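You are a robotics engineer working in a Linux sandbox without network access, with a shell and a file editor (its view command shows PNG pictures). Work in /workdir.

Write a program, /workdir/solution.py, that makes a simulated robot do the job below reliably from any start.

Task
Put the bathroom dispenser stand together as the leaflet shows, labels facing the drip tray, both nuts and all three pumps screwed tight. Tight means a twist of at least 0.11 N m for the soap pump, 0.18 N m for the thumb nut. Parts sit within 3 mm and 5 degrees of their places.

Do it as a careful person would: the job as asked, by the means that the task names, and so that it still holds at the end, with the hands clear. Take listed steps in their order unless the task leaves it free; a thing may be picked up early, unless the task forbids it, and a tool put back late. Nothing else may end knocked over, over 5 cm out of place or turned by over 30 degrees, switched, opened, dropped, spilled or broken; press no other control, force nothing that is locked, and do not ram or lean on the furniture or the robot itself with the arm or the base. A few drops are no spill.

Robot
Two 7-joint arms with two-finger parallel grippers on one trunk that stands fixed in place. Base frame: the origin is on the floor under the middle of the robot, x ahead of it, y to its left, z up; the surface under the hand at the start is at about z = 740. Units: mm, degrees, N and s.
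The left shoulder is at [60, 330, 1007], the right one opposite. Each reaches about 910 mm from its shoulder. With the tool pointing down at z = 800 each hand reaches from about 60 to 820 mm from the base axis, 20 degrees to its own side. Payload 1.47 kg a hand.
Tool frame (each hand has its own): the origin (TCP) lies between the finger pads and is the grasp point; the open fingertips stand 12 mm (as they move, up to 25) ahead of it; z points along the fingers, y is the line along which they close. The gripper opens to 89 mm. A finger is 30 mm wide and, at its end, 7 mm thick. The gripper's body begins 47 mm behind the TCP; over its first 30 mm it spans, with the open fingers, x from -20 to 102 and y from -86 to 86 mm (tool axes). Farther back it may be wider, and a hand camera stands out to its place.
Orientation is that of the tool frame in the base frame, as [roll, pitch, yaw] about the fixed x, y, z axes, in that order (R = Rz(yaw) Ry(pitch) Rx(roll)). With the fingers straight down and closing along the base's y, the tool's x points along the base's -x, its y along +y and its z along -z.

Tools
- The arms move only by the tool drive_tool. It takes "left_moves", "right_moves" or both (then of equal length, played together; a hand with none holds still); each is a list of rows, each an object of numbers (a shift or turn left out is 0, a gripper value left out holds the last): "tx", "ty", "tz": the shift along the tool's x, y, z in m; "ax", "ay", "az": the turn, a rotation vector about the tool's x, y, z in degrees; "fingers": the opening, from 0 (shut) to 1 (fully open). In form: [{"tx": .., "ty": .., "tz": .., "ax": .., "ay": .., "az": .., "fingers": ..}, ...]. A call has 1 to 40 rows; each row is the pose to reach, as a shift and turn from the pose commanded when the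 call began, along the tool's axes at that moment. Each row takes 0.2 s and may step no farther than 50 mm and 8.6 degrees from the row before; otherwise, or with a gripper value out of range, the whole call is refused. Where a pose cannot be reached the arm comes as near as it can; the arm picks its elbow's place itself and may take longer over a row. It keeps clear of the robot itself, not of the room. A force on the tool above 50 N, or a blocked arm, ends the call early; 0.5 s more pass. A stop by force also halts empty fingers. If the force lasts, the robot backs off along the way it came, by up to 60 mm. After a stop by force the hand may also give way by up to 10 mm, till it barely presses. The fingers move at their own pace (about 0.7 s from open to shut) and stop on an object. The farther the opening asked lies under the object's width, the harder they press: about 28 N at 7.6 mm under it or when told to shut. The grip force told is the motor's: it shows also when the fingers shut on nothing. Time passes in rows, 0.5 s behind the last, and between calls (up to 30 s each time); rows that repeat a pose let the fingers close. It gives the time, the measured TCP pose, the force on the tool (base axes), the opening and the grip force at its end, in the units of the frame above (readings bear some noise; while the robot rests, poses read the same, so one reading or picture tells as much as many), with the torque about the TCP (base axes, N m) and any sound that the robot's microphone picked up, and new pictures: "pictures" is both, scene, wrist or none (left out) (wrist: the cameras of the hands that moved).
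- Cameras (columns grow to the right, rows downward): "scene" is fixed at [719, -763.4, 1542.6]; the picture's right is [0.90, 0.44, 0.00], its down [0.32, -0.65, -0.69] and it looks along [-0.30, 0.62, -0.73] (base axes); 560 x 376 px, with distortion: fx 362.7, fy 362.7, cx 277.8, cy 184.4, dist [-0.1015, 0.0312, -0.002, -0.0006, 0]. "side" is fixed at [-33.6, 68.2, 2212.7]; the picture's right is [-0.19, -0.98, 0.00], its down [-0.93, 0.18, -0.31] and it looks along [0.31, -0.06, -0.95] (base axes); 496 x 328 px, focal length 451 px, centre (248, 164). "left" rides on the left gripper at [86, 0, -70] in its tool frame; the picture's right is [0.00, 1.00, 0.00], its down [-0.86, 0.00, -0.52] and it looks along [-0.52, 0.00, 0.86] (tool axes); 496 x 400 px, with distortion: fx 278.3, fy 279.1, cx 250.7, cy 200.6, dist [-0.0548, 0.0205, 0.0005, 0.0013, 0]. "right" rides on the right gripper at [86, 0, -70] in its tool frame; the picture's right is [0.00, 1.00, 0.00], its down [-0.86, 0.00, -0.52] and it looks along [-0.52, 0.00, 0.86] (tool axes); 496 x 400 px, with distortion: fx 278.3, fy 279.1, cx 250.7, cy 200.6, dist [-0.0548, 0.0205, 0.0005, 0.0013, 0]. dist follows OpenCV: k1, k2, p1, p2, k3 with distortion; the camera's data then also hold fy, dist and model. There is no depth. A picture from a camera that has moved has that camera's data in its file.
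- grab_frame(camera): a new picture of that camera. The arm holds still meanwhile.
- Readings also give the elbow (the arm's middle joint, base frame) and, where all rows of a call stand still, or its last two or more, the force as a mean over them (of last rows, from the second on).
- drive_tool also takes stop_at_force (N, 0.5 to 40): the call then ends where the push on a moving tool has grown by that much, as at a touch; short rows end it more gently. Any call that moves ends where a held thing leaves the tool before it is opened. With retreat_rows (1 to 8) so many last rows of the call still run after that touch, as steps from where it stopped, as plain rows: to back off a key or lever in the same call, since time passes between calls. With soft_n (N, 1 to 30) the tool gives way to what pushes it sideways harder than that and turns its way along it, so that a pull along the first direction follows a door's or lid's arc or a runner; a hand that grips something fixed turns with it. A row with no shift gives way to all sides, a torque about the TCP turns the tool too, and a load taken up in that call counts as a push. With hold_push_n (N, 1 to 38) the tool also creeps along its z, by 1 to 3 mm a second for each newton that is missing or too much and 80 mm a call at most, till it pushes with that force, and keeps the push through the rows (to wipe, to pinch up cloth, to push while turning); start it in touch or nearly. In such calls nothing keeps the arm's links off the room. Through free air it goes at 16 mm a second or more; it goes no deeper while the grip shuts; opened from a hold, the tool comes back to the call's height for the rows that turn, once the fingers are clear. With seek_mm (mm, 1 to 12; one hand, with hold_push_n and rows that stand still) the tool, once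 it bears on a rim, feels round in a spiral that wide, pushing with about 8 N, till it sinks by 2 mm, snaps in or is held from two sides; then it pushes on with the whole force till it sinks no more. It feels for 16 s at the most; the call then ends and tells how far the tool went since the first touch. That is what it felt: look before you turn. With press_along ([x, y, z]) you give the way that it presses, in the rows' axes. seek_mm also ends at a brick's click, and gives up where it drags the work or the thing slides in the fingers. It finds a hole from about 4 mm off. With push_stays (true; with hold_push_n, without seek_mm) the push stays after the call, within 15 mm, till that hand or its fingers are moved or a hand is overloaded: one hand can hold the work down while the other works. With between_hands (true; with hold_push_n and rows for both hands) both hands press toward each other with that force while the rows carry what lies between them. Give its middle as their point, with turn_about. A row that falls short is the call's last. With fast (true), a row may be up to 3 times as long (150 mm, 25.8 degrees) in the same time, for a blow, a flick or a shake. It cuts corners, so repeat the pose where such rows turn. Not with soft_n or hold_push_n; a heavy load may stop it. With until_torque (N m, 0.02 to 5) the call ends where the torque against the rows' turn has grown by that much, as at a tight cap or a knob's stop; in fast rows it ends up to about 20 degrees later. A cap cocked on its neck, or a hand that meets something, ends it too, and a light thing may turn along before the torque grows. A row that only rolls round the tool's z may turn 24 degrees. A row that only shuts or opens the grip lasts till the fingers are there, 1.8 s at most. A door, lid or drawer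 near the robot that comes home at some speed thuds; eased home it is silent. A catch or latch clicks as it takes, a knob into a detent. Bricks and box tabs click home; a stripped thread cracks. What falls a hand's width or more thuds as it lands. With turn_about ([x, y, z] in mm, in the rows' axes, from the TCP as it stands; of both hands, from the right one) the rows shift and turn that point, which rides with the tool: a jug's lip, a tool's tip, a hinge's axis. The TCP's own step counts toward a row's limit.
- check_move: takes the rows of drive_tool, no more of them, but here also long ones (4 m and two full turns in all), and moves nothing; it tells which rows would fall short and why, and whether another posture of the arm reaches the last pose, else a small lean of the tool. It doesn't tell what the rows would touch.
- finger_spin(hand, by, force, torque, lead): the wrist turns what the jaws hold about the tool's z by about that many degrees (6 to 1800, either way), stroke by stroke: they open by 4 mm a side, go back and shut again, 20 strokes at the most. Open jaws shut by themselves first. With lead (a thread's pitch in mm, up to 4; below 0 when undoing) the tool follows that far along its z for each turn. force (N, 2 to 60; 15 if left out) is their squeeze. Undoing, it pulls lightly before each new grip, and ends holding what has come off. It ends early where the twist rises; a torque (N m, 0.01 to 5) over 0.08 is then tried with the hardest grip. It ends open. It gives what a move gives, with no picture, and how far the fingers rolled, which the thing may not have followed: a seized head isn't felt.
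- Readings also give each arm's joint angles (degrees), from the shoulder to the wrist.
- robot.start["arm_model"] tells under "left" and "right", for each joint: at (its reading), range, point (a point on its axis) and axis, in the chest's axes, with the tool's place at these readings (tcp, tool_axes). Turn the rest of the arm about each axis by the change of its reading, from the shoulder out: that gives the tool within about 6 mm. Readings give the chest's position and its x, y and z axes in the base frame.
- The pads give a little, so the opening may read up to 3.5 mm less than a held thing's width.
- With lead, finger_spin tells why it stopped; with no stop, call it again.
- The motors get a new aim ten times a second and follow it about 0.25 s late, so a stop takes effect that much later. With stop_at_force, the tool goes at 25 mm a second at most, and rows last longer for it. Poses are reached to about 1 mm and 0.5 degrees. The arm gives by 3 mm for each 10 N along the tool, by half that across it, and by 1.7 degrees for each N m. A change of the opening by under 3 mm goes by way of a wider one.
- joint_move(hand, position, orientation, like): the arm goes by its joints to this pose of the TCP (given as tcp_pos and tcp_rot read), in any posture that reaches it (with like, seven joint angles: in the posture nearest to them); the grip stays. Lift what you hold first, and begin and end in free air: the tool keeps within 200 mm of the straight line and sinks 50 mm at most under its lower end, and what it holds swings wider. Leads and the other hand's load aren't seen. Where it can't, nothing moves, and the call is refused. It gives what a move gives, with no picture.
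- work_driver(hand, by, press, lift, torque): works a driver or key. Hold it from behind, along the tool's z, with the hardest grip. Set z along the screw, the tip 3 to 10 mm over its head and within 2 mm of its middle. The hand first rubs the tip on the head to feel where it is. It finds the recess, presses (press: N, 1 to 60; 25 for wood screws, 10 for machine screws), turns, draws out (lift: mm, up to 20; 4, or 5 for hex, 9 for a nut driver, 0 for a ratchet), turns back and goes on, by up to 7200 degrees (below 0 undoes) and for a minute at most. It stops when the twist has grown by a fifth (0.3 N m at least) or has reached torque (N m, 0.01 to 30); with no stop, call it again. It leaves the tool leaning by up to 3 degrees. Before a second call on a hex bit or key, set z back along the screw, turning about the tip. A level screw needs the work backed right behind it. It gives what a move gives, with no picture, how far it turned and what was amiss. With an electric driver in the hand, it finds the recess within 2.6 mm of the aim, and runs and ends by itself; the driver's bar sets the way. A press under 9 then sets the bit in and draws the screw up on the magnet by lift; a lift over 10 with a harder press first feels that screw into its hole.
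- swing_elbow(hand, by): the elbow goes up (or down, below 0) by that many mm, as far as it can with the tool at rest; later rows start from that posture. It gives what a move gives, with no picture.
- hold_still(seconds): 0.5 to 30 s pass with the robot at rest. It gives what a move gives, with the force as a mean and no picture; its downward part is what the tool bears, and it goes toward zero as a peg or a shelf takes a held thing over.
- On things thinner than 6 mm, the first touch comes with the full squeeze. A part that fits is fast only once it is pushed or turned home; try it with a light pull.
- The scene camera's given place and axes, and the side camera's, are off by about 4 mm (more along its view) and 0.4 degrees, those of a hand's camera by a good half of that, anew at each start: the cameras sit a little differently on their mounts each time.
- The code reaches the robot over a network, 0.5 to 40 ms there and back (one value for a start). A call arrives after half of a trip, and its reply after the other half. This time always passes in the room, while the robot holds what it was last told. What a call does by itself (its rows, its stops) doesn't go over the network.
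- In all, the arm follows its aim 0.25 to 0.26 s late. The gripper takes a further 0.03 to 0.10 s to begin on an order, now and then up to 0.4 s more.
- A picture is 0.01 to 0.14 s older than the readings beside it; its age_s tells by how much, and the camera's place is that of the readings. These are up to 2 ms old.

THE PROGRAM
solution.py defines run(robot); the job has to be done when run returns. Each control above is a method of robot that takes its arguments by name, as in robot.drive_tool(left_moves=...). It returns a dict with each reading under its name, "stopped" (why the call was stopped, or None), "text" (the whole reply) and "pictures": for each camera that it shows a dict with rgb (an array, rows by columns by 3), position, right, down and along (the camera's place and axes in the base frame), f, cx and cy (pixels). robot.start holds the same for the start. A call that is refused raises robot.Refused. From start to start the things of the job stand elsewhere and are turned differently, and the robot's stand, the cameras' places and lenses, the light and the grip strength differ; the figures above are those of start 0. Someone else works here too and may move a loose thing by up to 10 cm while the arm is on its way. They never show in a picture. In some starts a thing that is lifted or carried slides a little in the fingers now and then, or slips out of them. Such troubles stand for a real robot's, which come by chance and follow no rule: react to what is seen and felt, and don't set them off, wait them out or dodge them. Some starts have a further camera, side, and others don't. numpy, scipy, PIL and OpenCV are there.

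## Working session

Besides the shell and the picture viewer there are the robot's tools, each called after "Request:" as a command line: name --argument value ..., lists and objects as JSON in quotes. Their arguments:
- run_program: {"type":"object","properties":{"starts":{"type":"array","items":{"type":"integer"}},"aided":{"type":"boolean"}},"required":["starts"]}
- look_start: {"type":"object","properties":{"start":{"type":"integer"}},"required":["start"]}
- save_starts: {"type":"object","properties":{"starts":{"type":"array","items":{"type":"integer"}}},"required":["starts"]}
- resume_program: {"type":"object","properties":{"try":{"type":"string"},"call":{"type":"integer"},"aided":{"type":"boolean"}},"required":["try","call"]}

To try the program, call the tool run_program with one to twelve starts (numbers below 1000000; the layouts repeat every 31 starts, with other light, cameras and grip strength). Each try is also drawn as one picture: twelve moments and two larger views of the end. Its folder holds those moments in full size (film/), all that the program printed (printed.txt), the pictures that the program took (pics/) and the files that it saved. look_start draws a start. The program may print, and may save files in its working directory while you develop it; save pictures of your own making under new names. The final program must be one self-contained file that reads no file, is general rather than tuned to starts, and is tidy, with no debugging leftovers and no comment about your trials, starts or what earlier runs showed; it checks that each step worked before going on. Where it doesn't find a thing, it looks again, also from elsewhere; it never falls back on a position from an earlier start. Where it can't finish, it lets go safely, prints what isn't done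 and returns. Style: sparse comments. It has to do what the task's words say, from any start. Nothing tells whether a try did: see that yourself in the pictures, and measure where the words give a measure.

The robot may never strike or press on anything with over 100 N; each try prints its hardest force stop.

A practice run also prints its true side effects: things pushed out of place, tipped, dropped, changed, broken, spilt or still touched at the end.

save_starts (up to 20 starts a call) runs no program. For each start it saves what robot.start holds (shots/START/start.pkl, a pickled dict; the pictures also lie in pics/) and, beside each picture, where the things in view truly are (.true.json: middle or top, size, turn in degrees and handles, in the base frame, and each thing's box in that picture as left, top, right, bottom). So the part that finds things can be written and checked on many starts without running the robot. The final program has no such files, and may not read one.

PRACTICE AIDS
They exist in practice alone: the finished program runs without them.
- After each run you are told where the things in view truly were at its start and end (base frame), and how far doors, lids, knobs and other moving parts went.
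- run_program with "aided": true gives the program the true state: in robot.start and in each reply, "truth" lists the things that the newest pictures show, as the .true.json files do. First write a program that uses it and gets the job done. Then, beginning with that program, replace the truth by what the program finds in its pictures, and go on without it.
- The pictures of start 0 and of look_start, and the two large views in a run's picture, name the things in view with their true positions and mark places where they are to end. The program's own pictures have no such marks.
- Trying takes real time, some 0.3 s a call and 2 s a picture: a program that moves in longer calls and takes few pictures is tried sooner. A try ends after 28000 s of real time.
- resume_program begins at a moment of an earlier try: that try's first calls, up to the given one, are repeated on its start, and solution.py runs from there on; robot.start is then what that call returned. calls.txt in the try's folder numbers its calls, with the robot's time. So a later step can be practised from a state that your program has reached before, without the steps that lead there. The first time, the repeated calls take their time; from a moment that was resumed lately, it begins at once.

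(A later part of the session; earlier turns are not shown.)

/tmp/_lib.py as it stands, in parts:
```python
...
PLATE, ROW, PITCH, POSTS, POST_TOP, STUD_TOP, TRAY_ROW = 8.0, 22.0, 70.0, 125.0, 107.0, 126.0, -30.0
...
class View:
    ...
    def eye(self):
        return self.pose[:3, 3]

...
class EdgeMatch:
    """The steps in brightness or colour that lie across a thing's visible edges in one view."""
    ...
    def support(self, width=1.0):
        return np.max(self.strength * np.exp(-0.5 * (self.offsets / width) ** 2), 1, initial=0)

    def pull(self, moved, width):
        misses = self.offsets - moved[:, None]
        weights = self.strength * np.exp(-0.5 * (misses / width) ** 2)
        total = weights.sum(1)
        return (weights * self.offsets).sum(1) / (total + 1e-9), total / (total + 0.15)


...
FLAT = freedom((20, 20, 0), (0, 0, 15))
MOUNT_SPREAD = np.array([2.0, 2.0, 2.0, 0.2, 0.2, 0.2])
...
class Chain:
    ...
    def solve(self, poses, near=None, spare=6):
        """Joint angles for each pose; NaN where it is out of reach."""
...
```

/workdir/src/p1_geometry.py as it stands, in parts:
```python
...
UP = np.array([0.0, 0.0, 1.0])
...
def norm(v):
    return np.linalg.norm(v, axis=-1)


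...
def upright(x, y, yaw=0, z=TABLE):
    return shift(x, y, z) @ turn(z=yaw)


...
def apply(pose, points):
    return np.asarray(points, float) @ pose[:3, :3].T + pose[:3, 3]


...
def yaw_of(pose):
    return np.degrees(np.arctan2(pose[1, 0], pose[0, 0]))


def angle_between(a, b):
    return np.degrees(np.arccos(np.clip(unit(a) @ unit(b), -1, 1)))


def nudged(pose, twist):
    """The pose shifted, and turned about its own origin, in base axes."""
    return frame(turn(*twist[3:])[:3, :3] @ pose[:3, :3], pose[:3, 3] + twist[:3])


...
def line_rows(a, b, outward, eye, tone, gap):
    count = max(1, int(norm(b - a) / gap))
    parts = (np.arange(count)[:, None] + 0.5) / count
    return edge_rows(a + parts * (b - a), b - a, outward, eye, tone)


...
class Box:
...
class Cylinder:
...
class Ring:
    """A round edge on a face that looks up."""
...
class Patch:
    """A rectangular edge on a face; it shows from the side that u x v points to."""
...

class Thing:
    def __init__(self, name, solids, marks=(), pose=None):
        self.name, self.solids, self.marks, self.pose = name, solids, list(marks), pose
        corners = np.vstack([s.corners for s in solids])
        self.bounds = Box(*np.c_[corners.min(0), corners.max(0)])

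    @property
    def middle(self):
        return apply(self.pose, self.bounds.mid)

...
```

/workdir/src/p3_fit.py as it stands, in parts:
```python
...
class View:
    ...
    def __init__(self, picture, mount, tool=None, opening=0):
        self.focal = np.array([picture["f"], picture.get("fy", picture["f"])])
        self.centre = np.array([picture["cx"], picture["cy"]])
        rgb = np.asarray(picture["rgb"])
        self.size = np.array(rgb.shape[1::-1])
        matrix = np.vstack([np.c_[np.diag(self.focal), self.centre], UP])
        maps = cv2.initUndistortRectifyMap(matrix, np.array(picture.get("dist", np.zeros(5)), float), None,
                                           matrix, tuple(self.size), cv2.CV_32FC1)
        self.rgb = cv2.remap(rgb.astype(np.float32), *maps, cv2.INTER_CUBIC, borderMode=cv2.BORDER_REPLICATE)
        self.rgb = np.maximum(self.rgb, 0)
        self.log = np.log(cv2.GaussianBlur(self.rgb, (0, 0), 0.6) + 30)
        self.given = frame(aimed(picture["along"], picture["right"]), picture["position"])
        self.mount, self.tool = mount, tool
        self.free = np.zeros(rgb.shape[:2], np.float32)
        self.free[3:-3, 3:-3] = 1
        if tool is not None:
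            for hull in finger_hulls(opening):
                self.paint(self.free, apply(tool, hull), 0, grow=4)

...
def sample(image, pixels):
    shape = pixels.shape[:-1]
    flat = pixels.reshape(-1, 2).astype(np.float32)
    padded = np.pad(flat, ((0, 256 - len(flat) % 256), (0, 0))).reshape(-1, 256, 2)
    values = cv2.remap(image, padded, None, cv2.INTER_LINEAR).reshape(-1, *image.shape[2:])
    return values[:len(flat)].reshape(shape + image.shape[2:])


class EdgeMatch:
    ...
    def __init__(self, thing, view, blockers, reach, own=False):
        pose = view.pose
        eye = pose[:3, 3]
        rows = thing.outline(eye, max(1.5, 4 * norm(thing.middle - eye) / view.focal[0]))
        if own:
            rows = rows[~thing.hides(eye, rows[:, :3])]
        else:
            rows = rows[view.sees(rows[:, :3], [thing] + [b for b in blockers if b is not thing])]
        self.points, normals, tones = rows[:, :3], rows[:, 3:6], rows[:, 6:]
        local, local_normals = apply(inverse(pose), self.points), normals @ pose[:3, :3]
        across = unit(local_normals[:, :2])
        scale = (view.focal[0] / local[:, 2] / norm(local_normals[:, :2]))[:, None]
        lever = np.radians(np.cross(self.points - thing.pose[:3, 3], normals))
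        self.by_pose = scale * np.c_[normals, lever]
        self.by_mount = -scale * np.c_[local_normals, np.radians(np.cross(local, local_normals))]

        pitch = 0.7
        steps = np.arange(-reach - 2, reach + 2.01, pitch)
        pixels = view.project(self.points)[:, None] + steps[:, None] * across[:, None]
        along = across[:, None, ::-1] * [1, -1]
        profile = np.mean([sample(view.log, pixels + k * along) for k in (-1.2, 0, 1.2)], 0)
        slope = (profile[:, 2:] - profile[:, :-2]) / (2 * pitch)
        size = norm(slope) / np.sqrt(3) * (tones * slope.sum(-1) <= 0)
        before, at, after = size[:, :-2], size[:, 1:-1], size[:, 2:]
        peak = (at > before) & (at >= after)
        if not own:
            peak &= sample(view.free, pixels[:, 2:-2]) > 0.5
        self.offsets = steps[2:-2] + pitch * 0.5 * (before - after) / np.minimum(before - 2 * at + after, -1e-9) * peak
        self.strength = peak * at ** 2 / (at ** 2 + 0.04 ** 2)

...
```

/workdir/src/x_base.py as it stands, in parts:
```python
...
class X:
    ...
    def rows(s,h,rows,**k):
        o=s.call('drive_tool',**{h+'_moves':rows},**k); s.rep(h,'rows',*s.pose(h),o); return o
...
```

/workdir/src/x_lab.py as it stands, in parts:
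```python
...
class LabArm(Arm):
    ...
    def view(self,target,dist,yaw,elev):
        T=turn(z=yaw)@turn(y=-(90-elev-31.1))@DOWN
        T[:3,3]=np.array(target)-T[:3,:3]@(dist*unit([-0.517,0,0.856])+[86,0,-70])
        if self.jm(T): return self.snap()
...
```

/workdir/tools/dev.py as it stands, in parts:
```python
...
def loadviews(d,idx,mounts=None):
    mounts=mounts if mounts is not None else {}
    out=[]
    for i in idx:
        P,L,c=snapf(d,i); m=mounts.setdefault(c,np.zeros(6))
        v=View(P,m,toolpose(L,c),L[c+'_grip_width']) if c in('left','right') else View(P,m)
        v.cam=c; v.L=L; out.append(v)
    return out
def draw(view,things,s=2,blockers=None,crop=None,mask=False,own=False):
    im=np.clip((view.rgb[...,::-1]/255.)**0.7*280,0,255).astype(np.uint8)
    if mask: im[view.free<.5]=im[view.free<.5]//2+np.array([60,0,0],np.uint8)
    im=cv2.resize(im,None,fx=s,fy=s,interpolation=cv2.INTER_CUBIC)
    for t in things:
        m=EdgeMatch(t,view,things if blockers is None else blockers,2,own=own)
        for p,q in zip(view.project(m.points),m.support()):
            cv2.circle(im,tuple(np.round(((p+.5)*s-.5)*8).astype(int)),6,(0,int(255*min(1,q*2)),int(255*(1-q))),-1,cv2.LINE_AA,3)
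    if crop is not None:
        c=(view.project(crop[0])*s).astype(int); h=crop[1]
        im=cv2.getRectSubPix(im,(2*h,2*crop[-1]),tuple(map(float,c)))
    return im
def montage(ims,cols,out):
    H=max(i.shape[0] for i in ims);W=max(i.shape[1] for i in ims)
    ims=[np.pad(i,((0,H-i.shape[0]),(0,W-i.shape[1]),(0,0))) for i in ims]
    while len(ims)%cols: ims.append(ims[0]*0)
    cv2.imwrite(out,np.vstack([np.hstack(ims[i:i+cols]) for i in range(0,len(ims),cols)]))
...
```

View /workdir/view/a.png

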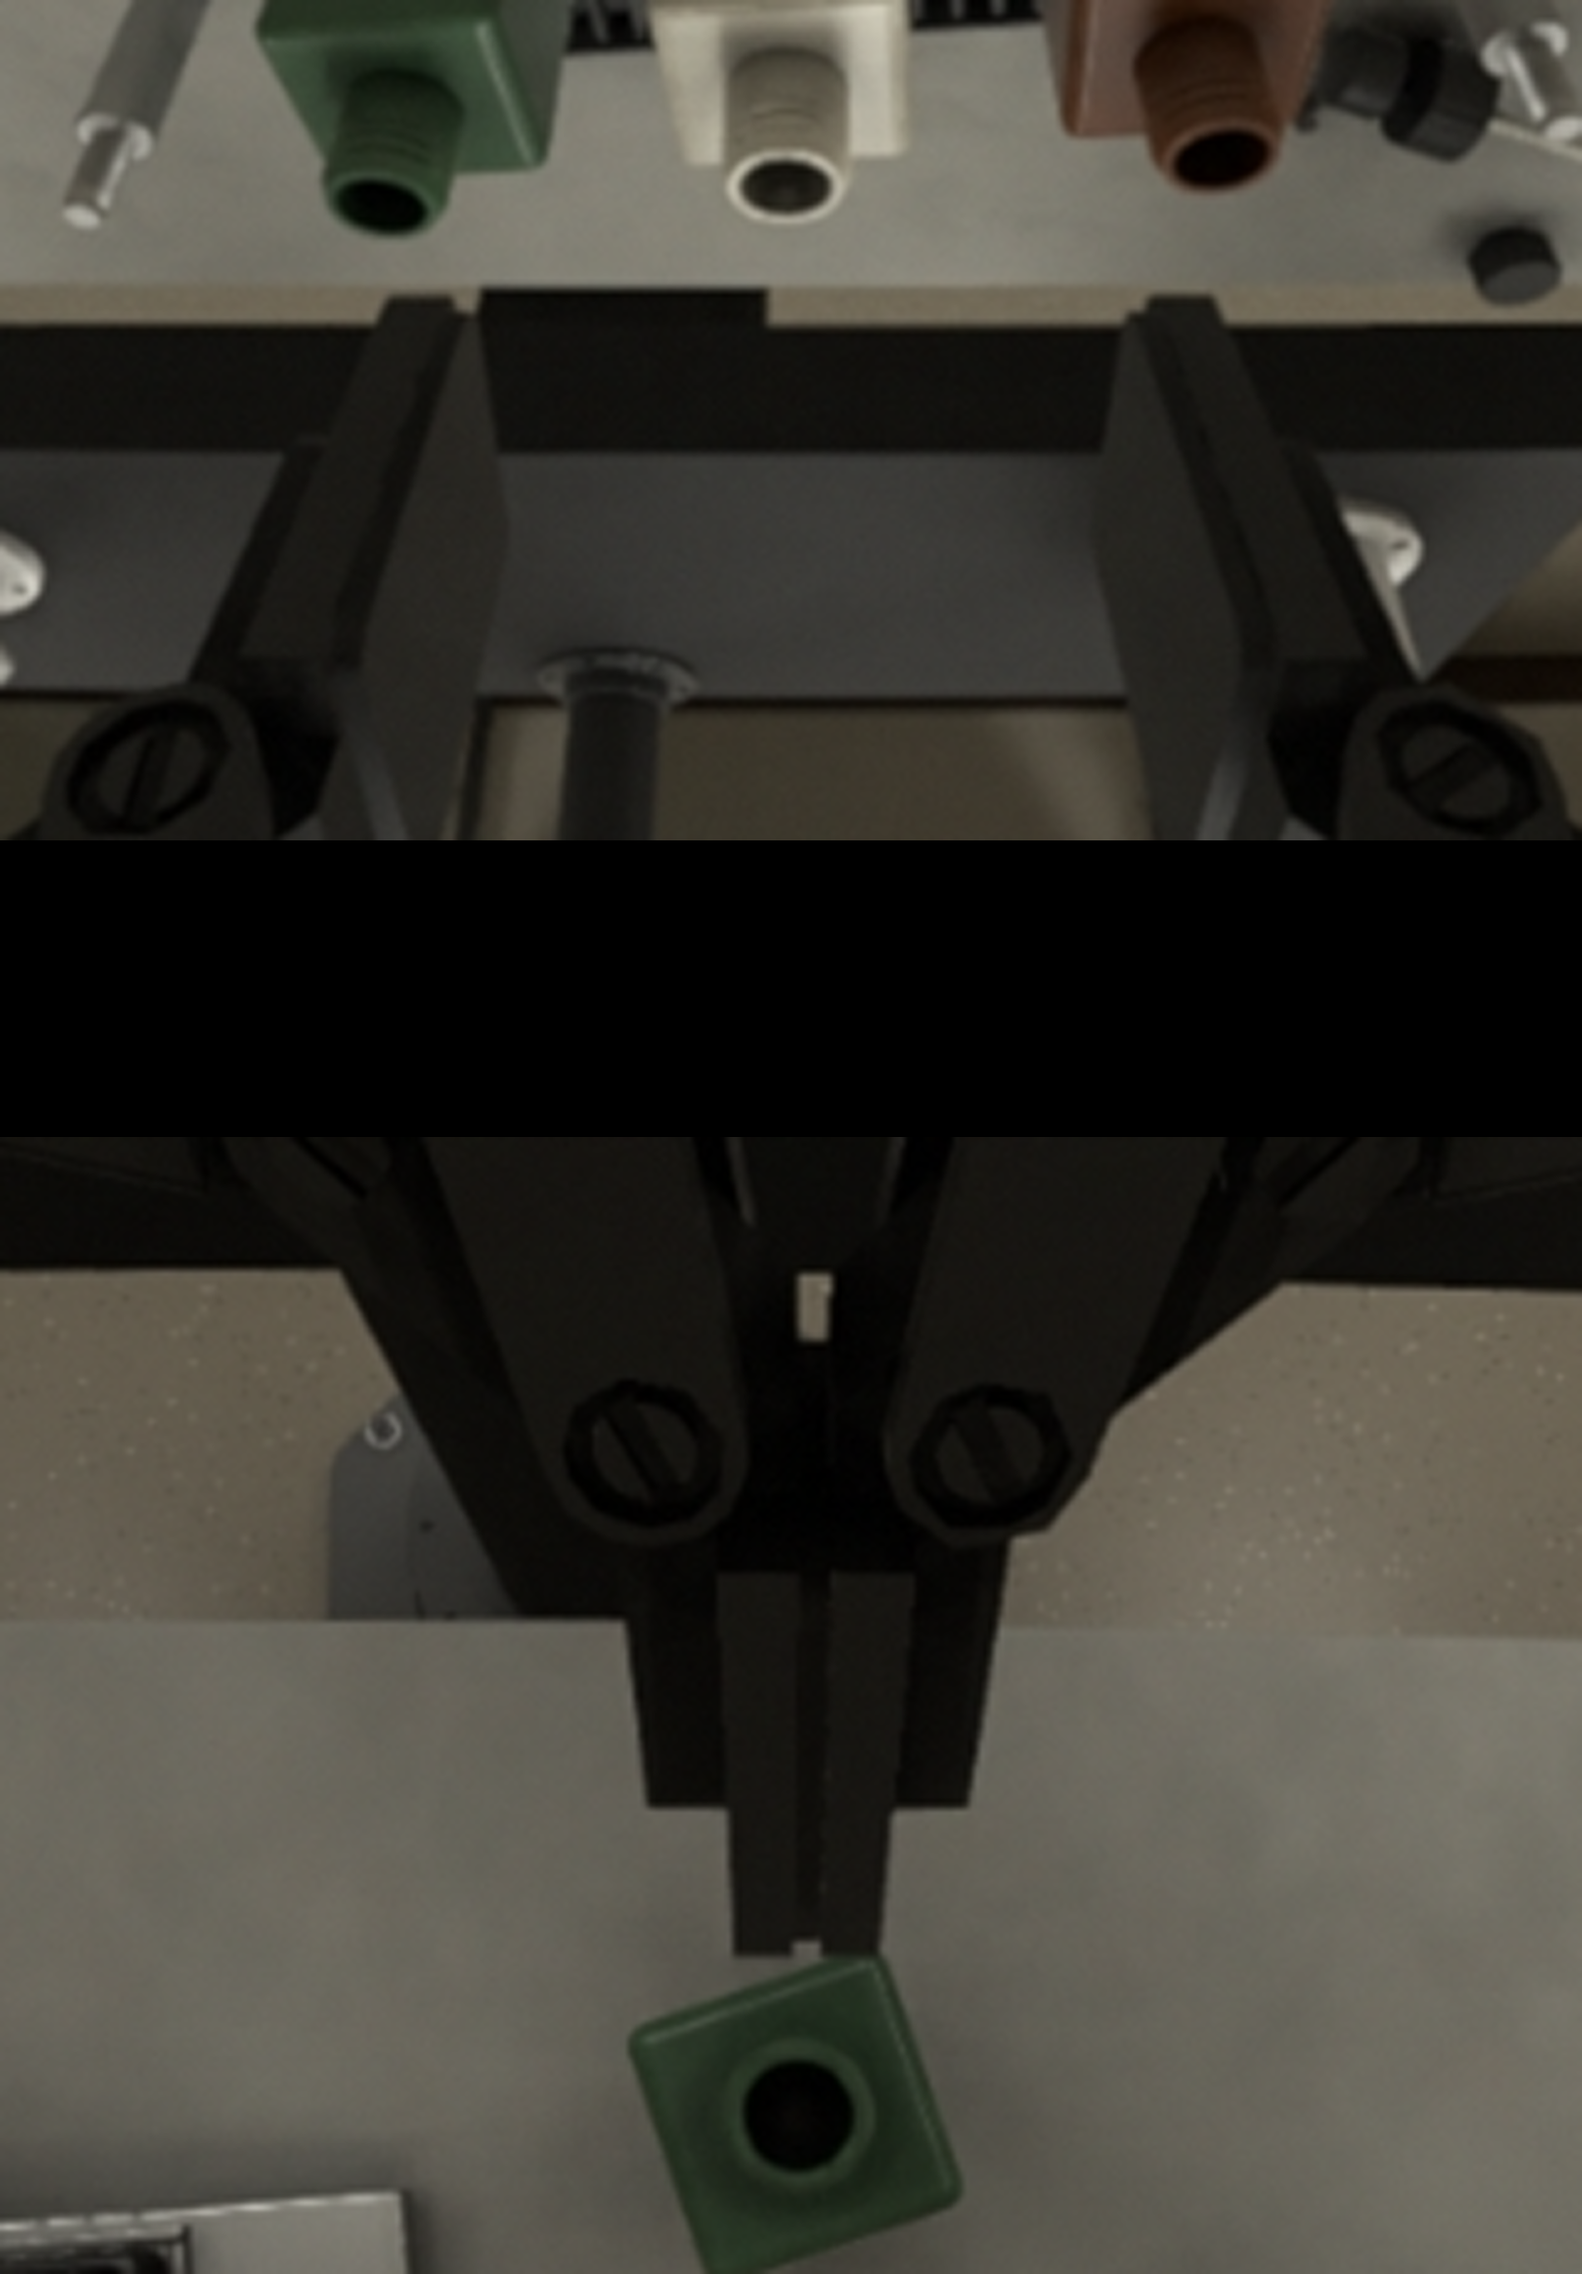

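```bash
cd /workdir; python3 - <<'E'
s=open('src/p1_geometry.py').read()
s=s.replace('''class Thing:
''','''class Line:
    def __init__(self, a, b, outward, tone=0):
        self.a, self.b, self.outward = (np.array(v, float) for v in (a, b, outward))
        self.tone = tone

    def outline(self, eye, gap):
        return line_rows(self.a, self.b, self.outward, eye, self.tone, gap)


class Thing:
''')
open('src/p1_geometry.py','w').write(s)
E
cat > tools/ba.py <<'E'
def ba(items,P,fixed=(),widths=(2,1.5,1,1,.8,.8,.8),prior=2.0,mount_prior=1.0):
    """items: dict(make, pose, basis, views, blockers, own); P shared params"""
    P=dict(P); P0=dict(P); keys=[k for k in P if k not in fixed]
    mounts=list({id(v.mount):v.mount for it in items for v in it['views']}.values())
    n=len(keys); slot={}
    for m in mounts: slot[id(m)]=slice(n,n+6); n+=6
    for it in items: slot[id(it)]=slice(n,n+6); n+=6
    for width in widths:
        pairs=[]
        for it in items:
            it['thing']=t=it['make'](P); t.pose=it.get('pose')
        for it in items:
            t=it['thing']; alts={}
            for k in keys:
                Q=dict(P); Q[k]+=1e-4; a=it['make'](Q); alts[k]=a
            for v in it['views']:
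                own=it.get('own',False)
                if own: t.pose=v.tool
                bl=[b['thing'] if isinstance(b,dict) else b for b in it.get('blockers',[])]
                m=EdgeMatch(t,v,bl,2.5*width,own=own)
                if not len(m.points): continue
                gap=max(1.5,4*norm(t.middle-v.eye)/v.focal[0]); rows=t.outline(v.eye,gap)
                idx=np.argmin(norm(rows[None,:,:3]-m.points[:,None]),1)
                J=np.zeros((len(m.points),n))
                for j,k in enumerate(keys):
                    a=alts[k]; a.pose=t.pose; r2=a.outline(v.eye,gap)
                    if r2.shape==rows.shape: J[:,j]=np.sum((r2[idx,:3]-rows[idx,:3])*m.by_pose[:,:3],1)/1e-4*prior
                J[:,slot[id(v.mount)]]=m.by_mount*MOUNT_SPREAD*mount_prior
                if not own: J[:,slot[id(it)]]=m.by_pose@it.get('basis',FLAT)
                J[np.abs(J).max(1)>1e3]=0
                pairs.append((J,m,it))
        step=np.zeros(n)
        for _ in range(8):
            N,r=np.eye(n),np.zeros(n); r[:len(keys)]=[(P0[k]-P[k])/prior for k in keys]
            for mt in mounts: r[slot[id(mt)]]=-mt/MOUNT_SPREAD/mount_prior
            for J,m,it in pairs:
                tg,w=m.pull(J@step,width); W=J.T*w/(1+width)**2; N=N+W@J; r=r+W@tg
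            step=np.linalg.solve(N,r)
        for j,k in enumerate(keys): P[k]+=step[j]*prior
        for mt in mounts: mt+=MOUNT_SPREAD*mount_prior*step[slot[id(mt)]]
        for it in items:
            if not it.get('own'): it['pose']=nudged(it['pose'],it.get('basis',FLAT)@step[slot[id(it)]])
    sd=np.sqrt(np.diag(np.linalg.inv(N)))
    print({k:(round(P[k],1),round(sd[j]*prior,1)) for j,k in enumerate(keys)}.__repr__().replace('np.float64',''))
    for mt in mounts: print('mount',mt,sd[slot[id(mt)]]*MOUNT_SPREAD*mount_prior)
    for it in items:
        s=np.concatenate([m.support() for J,m,i in pairs if i is it]); 
        it['thing']=it['make'](P); it['thing'].pose=it.get('pose')
        print(it['thing'].name, round(s.mean(),2), len(s), None if it.get('own') else (it['pose'][:3,3], round(yaw_of(it['pose']),1), round(angle_between(it['pose'][:3,2],UP),1)))
    return P
E
cat > /tmp/t4.py <<'E'
exec(open('/workdir/tools/dev.py').read()); exec(open('/workdir/tools/ba.py').read())
def stand(P):
    g=type('g',(),P); SO=g.SI+1.5
    solids = [Box(g.L, g.W, (0, 12),fillet=g.PF), Box(g.TL+1, (g.TR - g.TW-1, g.TR + g.TW+1), (12, g.TZ), edges=False)]
    marks = [Patch((0, g.TR, g.TZ), (g.TL, 0, 0), (0, g.TW, 0))]
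    for x in (-g.PITCH, 0, g.PITCH):
        solids.append(Box((x - SO, x + SO), (g.ROW - SO, g.ROW + SO), (12, g.SZ), edges=False))
        marks += [Patch((x, g.ROW, g.SZ), (g.SI, 0, 0), (0, g.SI, 0))]
    for x in (-g.POSTS, g.POSTS):
        solids += [Cylinder(g.PR, (12, g.PT), x, g.ROW), Cylinder(g.SR, (g.PT, 126), x, g.ROW)]
    return Thing("stand", solids, marks)
def bottle(P):
    g=type('g',(),P)
    return Thing('bottle',[Box(g.BW,g.BW,(0,g.BH),fillet=g.BF),Cylinder(g.NR,(g.BH,117))],[Ring(g.MR,117,tone=-1)])
def bar(P):
    g=type('g',(),P)
    return Thing('bar',[Box(g.AL,g.AW,(0,6),fillet=.01)],[Ring(g.HR,6,x) for x in(-g.PITCH,0,g.PITCH)]+[Ring(g.ER,6,x) for x in(-g.POSTS,g.POSTS)])
def tray(P):
    g=type('g',(),P); return Thing('tray',[Box(g.YL,g.YW,(0,16),tone=-1,fillet=g.YF)])
def nut(P):
    g=type('g',(),P); return Thing('nut',[Cylinder(g.UR,(0,18),tone=-1)])
def fingers(P):
    g=type('g',(),P); marks=[]
    for s in(-1,1):
        marks+=[Line((15,s*2,g.F1),(15,s*(g.T1-.7),g.F1),UP,-1),Line((15,s*g.T1,g.F1-1),(15,s*g.T1,g.F1-11),(0,s,0),-1),
                Line((g.X2,s*(g.T1+2),g.F2),(g.X2,s*(g.T2-1),g.F2),UP,-1),Line((g.X2,s*g.T2,g.F2-1),(g.X2,s*g.T2,g.F2-15),(0,s,0),-1)]
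    return Thing('fingers',[Box(1,1,(0,2),edges=False)],marks)
P=dict(L=142,W=55,PF=1,ROW=22,PITCH=70,POSTS=125,PR=6.5,PT=108,SR=3.5,TR=-30,TL=92.5,TW=19.5,TZ=16,SI=25.5,SZ=30,BW=22,BH=92,BF=3,NR=12,MR=9,AL=140,AW=19,HR=13.5,ER=5,YL=90,YW=17,YF=2,UR=13.5,F1=24.3,T1=7,F2=12,T2=14,X2=13)
M0={};M9={}
a=loadviews('runs/006_start0',range(10),M0)+loadviews('runs/004_start0',range(12,21),M0); af=loadviews('runs/006_start0',[16],M0)
al=loadviews('runs/004_start0',[9,10,11],M0)
b=loadviews('runs/009_start29',range(13),M9); bl=loadviews('runs/009_start29',range(18,25),M9)
print([v.cam for v in b+bl],[v.L[v.cam+'_grip_width'] for v in b+bl])
S0=dict(make=stand,pose=upright(570.8,-116,-164.3),views=a+al); S9=dict(make=stand,pose=upright(479.7,-103.7,-84.8),views=b)
items=[S0,S9,dict(make=bottle,pose=upright(448,69,142),views=a+al,blockers=[S0]),dict(make=bottle,pose=upright(322,4,33),views=a+al,blockers=[S0]),
 dict(make=bar,pose=upright(442,298,-71,754),views=al[:2]),dict(make=tray,pose=upright(405,-347,-100),views=a[-4:-1]),dict(make=nut,pose=upright(389,-489),views=a[-4:-1]),dict(make=nut,pose=upright(746,-365),views=a[-2:]),
 dict(make=bottle,pose=upright(395,117,-71),views=b[:4]+bl),dict(make=bottle,pose=upright(476,238,-136),views=bl),dict(make=bottle,pose=upright(369,-166,-7),views=b),
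 dict(make=bar,pose=upright(595,262,-86,754),views=bl[4:]),dict(make=tray,pose=upright(404,-509,-75),views=b[4:7]),dict(make=nut,pose=upright(309,-340),views=b[4:11]),
 dict(make=fingers,own=True,views=af+b+bl)]
P=ba(items,P,widths=(2,1.5,1,1,.8,.8,.8,.8,.8))
pickle.dump((P,M0,M9),open('/tmp/ba1.pkl','wb'))
ims=[]
for it,v,s in((items[8],bl[1],4),(items[11],bl[5],3),(items[12],b[5],3),(items[1],b[1],3)):
    ims.append(draw(v,[it['thing']],s,crop=(it['thing'].middle,450,350)))
f=items[-1]['thing']
for v in (bl[0],af[0]): f.pose=v.tool; ims.append(draw(v,[f],6,crop=(apply(v.tool,[15,0,10]),450,350),own=True,mask=True))
montage(ims,2,'view/a.png')
E
time python3 /tmp/t4.py
```

```text
['right', 'right', 'right', 'right', 'right', 'right', 'right', 'right', 'right', 'right', 'right', 'right', 'right', 'left', 'left', 'left', 'left', 'left', 'left', 'left'] [0.1, 0.1, 0.1, 0.1, 0.1, 0.1, 0.1, 0.1, 0.1, 0.1, 0.1, 0.1, 0.1, 0.2, 0.2, 0.2, 0.2, 0.2, 0.2, 0.2]
{'L': ((142.8), (0.1)), 'W': ((55.4), (0.1)), 'PF': ((5.9), (0.4)), 'ROW': ((22.0), (0.1)), 'PITCH': ((70.3), (0.1)), 'POSTS': ((126.2), (0.1)), 'PR': ((6.8), (0.0)), 'PT': ((107.9), (0.2)), 'SR': ((3.2), (0.1)), 'TR': ((-30.8), (0.1)), 'TL': ((93.2), (0.1)), 'TW': ((19.5), (0.1)), 'TZ': ((13.8), (0.2)), 'SI': ((24.5), (0.0)), 'SZ': ((33.2), (0.1)), 'BW': ((21.5), (0.1)), 'BH': ((94.7), (0.2)), 'BF': ((3.2), (0.3)), 'NR': ((10.6), (0.1)), 'MR': ((7.3), (0.1)), 'AL': ((140.2), (0.2)), 'AW': ((19.1), (0.1)), 'HR': ((12.0), (0.1)), 'ER': ((4.1), (0.2)), 'YL': ((89.9), (0.2)), 'YW': ((15.6), (0.1)), 'YF': ((2.3), (0.5)), 'UR': ((12.7), (0.1)), 'F1': ((22.9), (0.3)), 'T1': ((6.0), (0.1)), 'F2': ((11.7), (1.4)), 'T2': ((12.7), (0.2)), 'X2': ((8.7), (1.3))}
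mount [ 1.61 -2.04 -2.84  0.04  0.14  0.08] [0.15 0.18 0.12 0.03 0.03 0.03]
mount [ 0.69 -0.48 -3.95 -0.25  0.08  0.01] [0.38 0.39 0.32 0.09 0.08 0.07]
mount [-0.35  1.46 -3.12  0.05 -0.01 -0.15] [0.07 0.17 0.13 0.04 0.02 0.02]
mount [ 0.36 -0.76 -0.17 -0.01  0.28 -0.47] [0.11 0.23 0.18 0.06 0.03 0.04]
stand 0.68 8156 (array([ 570.75, -116.25,  740.  ]), np.float64(-164.4), np.float64(0.0))
stand 0.69 2524 (array([ 480.25, -103.43,  740.  ]), np.float64(-84.6), np.float64(0.0))
bottle 0.7 785 (array([448.57,  69.84, 740.  ]), np.float64(141.3), np.float64(0.0))
bottle 0.68 262 (array([322.25,   5.36, 740.  ]), np.float64(33.1), np.float64(0.0))
bar 0.72 470 (array([442.81, 299.82, 754.  ]), np.float64(-71.1), np.float64(0.0))
tray 0.88 298 (array([ 403.68, -346.46,  740.  ]), np.float64(-99.8), np.float64(0.0))
nut 0.63 98 (array([ 389.31, -488.32,  740.  ]), np.float64(0.0), np.float64(0.0))
nut 0.7 56 (array([ 744.76, -363.55,  740.  ]), np.float64(-0.0), np.float64(0.0))
bottle 0.73 527 (array([395.83, 116.09, 740.  ]), np.float64(-70.5), np.float64(0.0))
bottle 0.57 645 (array([477.2 , 236.91, 740.  ]), np.float64(-136.0), np.float64(0.0))
bottle 0.71 465 (array([ 369.64, -166.98,  740.  ]), np.float64(-7.3), np.float64(0.0))
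bar 0.89 489 (array([596.39, 261.05, 754.  ]), np.float64(-85.9), np.float64(0.0))
tray 0.73 313 (array([ 403.62, -509.01,  740.  ]), np.float64(-74.9), np.float64(0.0))
nut 0.57 124 (array([ 309.98, -340.48,  740.  ]), np.float64(0.0), np.float64(0.0))
fingers 0.61 728 None
real	2m48.931s
user	2m39.256s
sys	0m3.005s
```

```bash
cd /workdir; python3 - <<'E'
s=open('src/p3_fit.py').read()
s=s.replace("        self.log = np.log(cv2.GaussianBlur(self.rgb, (0, 0), 0.6) + 30)\n","        self.smooth = cv2.GaussianBlur(self.rgb, (0, 0), 0.6)\n")
s=s.replace("""        profile = np.mean([sample(view.log, pixels + k * along) for k in (-1.2, 0, 1.2)], 0)
        slope = (profile[:, 2:] - profile[:, :-2]) / (2 * pitch)
""","""        profile = np.mean([sample(view.smooth, pixels + k * along) for k in (-1.2, 0, 1.2)], 0)
        slope = (profile[:, 2:] - profile[:, :-2]) / (2 * pitch) / (profile.mean(1, keepdims=True) + 30)
""")
open('src/p3_fit.py','w').write(s)
s=open('tools/ba.py').read()
s=s.replace("""                Q=dict(P); Q[k]+=1e-4; a=it['make'](Q); alts[k]=a
""","""                Q=dict(P); Q[k]+=1e-4; a=it['make'](Q); a.pose=np.eye(4); t0=it['make'](P); t0.pose=np.eye(4)
                if k in it.setdefault('skip',set()): continue
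                e=np.array([150,-200,300.]); r1,r2=a.outline(e,4),t0.outline(e,4)
                if r1.shape==r2.shape and np.abs(r1-r2).max()<1e-9: it['skip'].add(k)
                else: alts[k]=a
""").replace("                    a=alts[k]; a.pose","                    if k not in alts: continue\n                    a=alts[k]; a.pose")
s=s.replace("print({k:(round(P[k],1),round(sd[j]*prior,1)) for j,k in enumerate(keys)}.__repr__().replace('np.float64',''))","print(', '.join(f'{k}={P[k]:.1f}' for k in keys))")
s=s.replace("None if it.get('own') else (it['pose'][:3,3], round(yaw_of(it['pose']),1), round(angle_between(it['pose'][:3,2],UP),1)))","*([] if it.get('own') else (it['pose'][:3,3], round(yaw_of(it['pose']),1), round(angle_between(it['pose'][:3,2],UP),1))))")
open('tools/ba.py','w').write(s)
E
sed -i 's/^print(\[v.cam.*$//; s/SZ=30/SZ=32/; s/BH=92/BH=94/; s/NR=12,MR=9/NR=11,MR=8/; s/HR=13.5,ER=5/HR=12.5,ER=4.5/; s/SI=25.5/SI=24.8/' /tmp/t4.py; time python3 /tmp/t4.py
```

```text
L=142.1, W=54.9, PF=4.4, ROW=22.1, PITCH=70.3, POSTS=126.2, PR=6.9, PT=108.0, SR=3.1, TR=-30.9, TL=93.3, TW=19.4, TZ=14.2, SI=24.7, SZ=33.4, BW=21.5, BH=94.6, BF=3.0, NR=10.6, MR=7.6, AL=140.3, AW=19.0, HR=12.2, ER=4.3, YL=90.0, YW=15.7, YF=2.1, UR=12.9, F1=23.3, T1=6.1, F2=11.7, T2=12.8, X2=9.0
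mount [ 1.59 -2.12 -2.86  0.03  0.15  0.06] [0.15 0.17 0.12 0.03 0.03 0.03]
mount [ 0.89 -0.33 -3.98 -0.19  0.02  0.07] [0.38 0.39 0.32 0.09 0.08 0.07]
mount [-0.28  1.17 -3.4  -0.02  0.   -0.07] [0.07 0.16 0.13 0.03 0.02 0.02]
mount [ 0.42 -0.91 -0.2  -0.05  0.26 -0.46] [0.11 0.23 0.18 0.06 0.03 0.04]
stand 0.68 8205 [ 570.76 -116.15  740.  ] -164.3 0.0
stand 0.7 2562 [ 479.98 -103.5   740.  ] -84.7 0.0
bottle 0.7 793 [448.46  69.81 740.  ] 141.3 0.0
bottle 0.67 261 [322.11   5.37 740.  ] 33.0 0.0
bar 0.74 473 [442.62 299.73 754.  ] -71.2 0.0
tray 0.89 298 [ 403.6  -346.46  740.  ] -99.8 0.0
nut 0.65 99 [ 389.25 -488.29  740.  ] 0.0 0.0
nut 0.72 56 [ 744.71 -363.54  740.  ] 0.0 0.0
bottle 0.73 529 [395.86 116.11 740.  ] -70.4 0.0
bottle 0.57 647 [477.2  237.02 740.  ] -136.0 0.0
bottle 0.73 469 [ 369.79 -166.8   740.  ] -7.6 0.0
bar 0.89 489 [596.34 261.07 754.  ] -85.9 0.0
tray 0.77 312 [ 403.41 -509.11  740.  ] -74.9 0.0
nut 0.58 125 [ 309.99 -340.54  740.  ] -0.0 0.0
fingers 0.62 756
real	2m10.286s
user	1m52.633s
sys	0m3.692s
```

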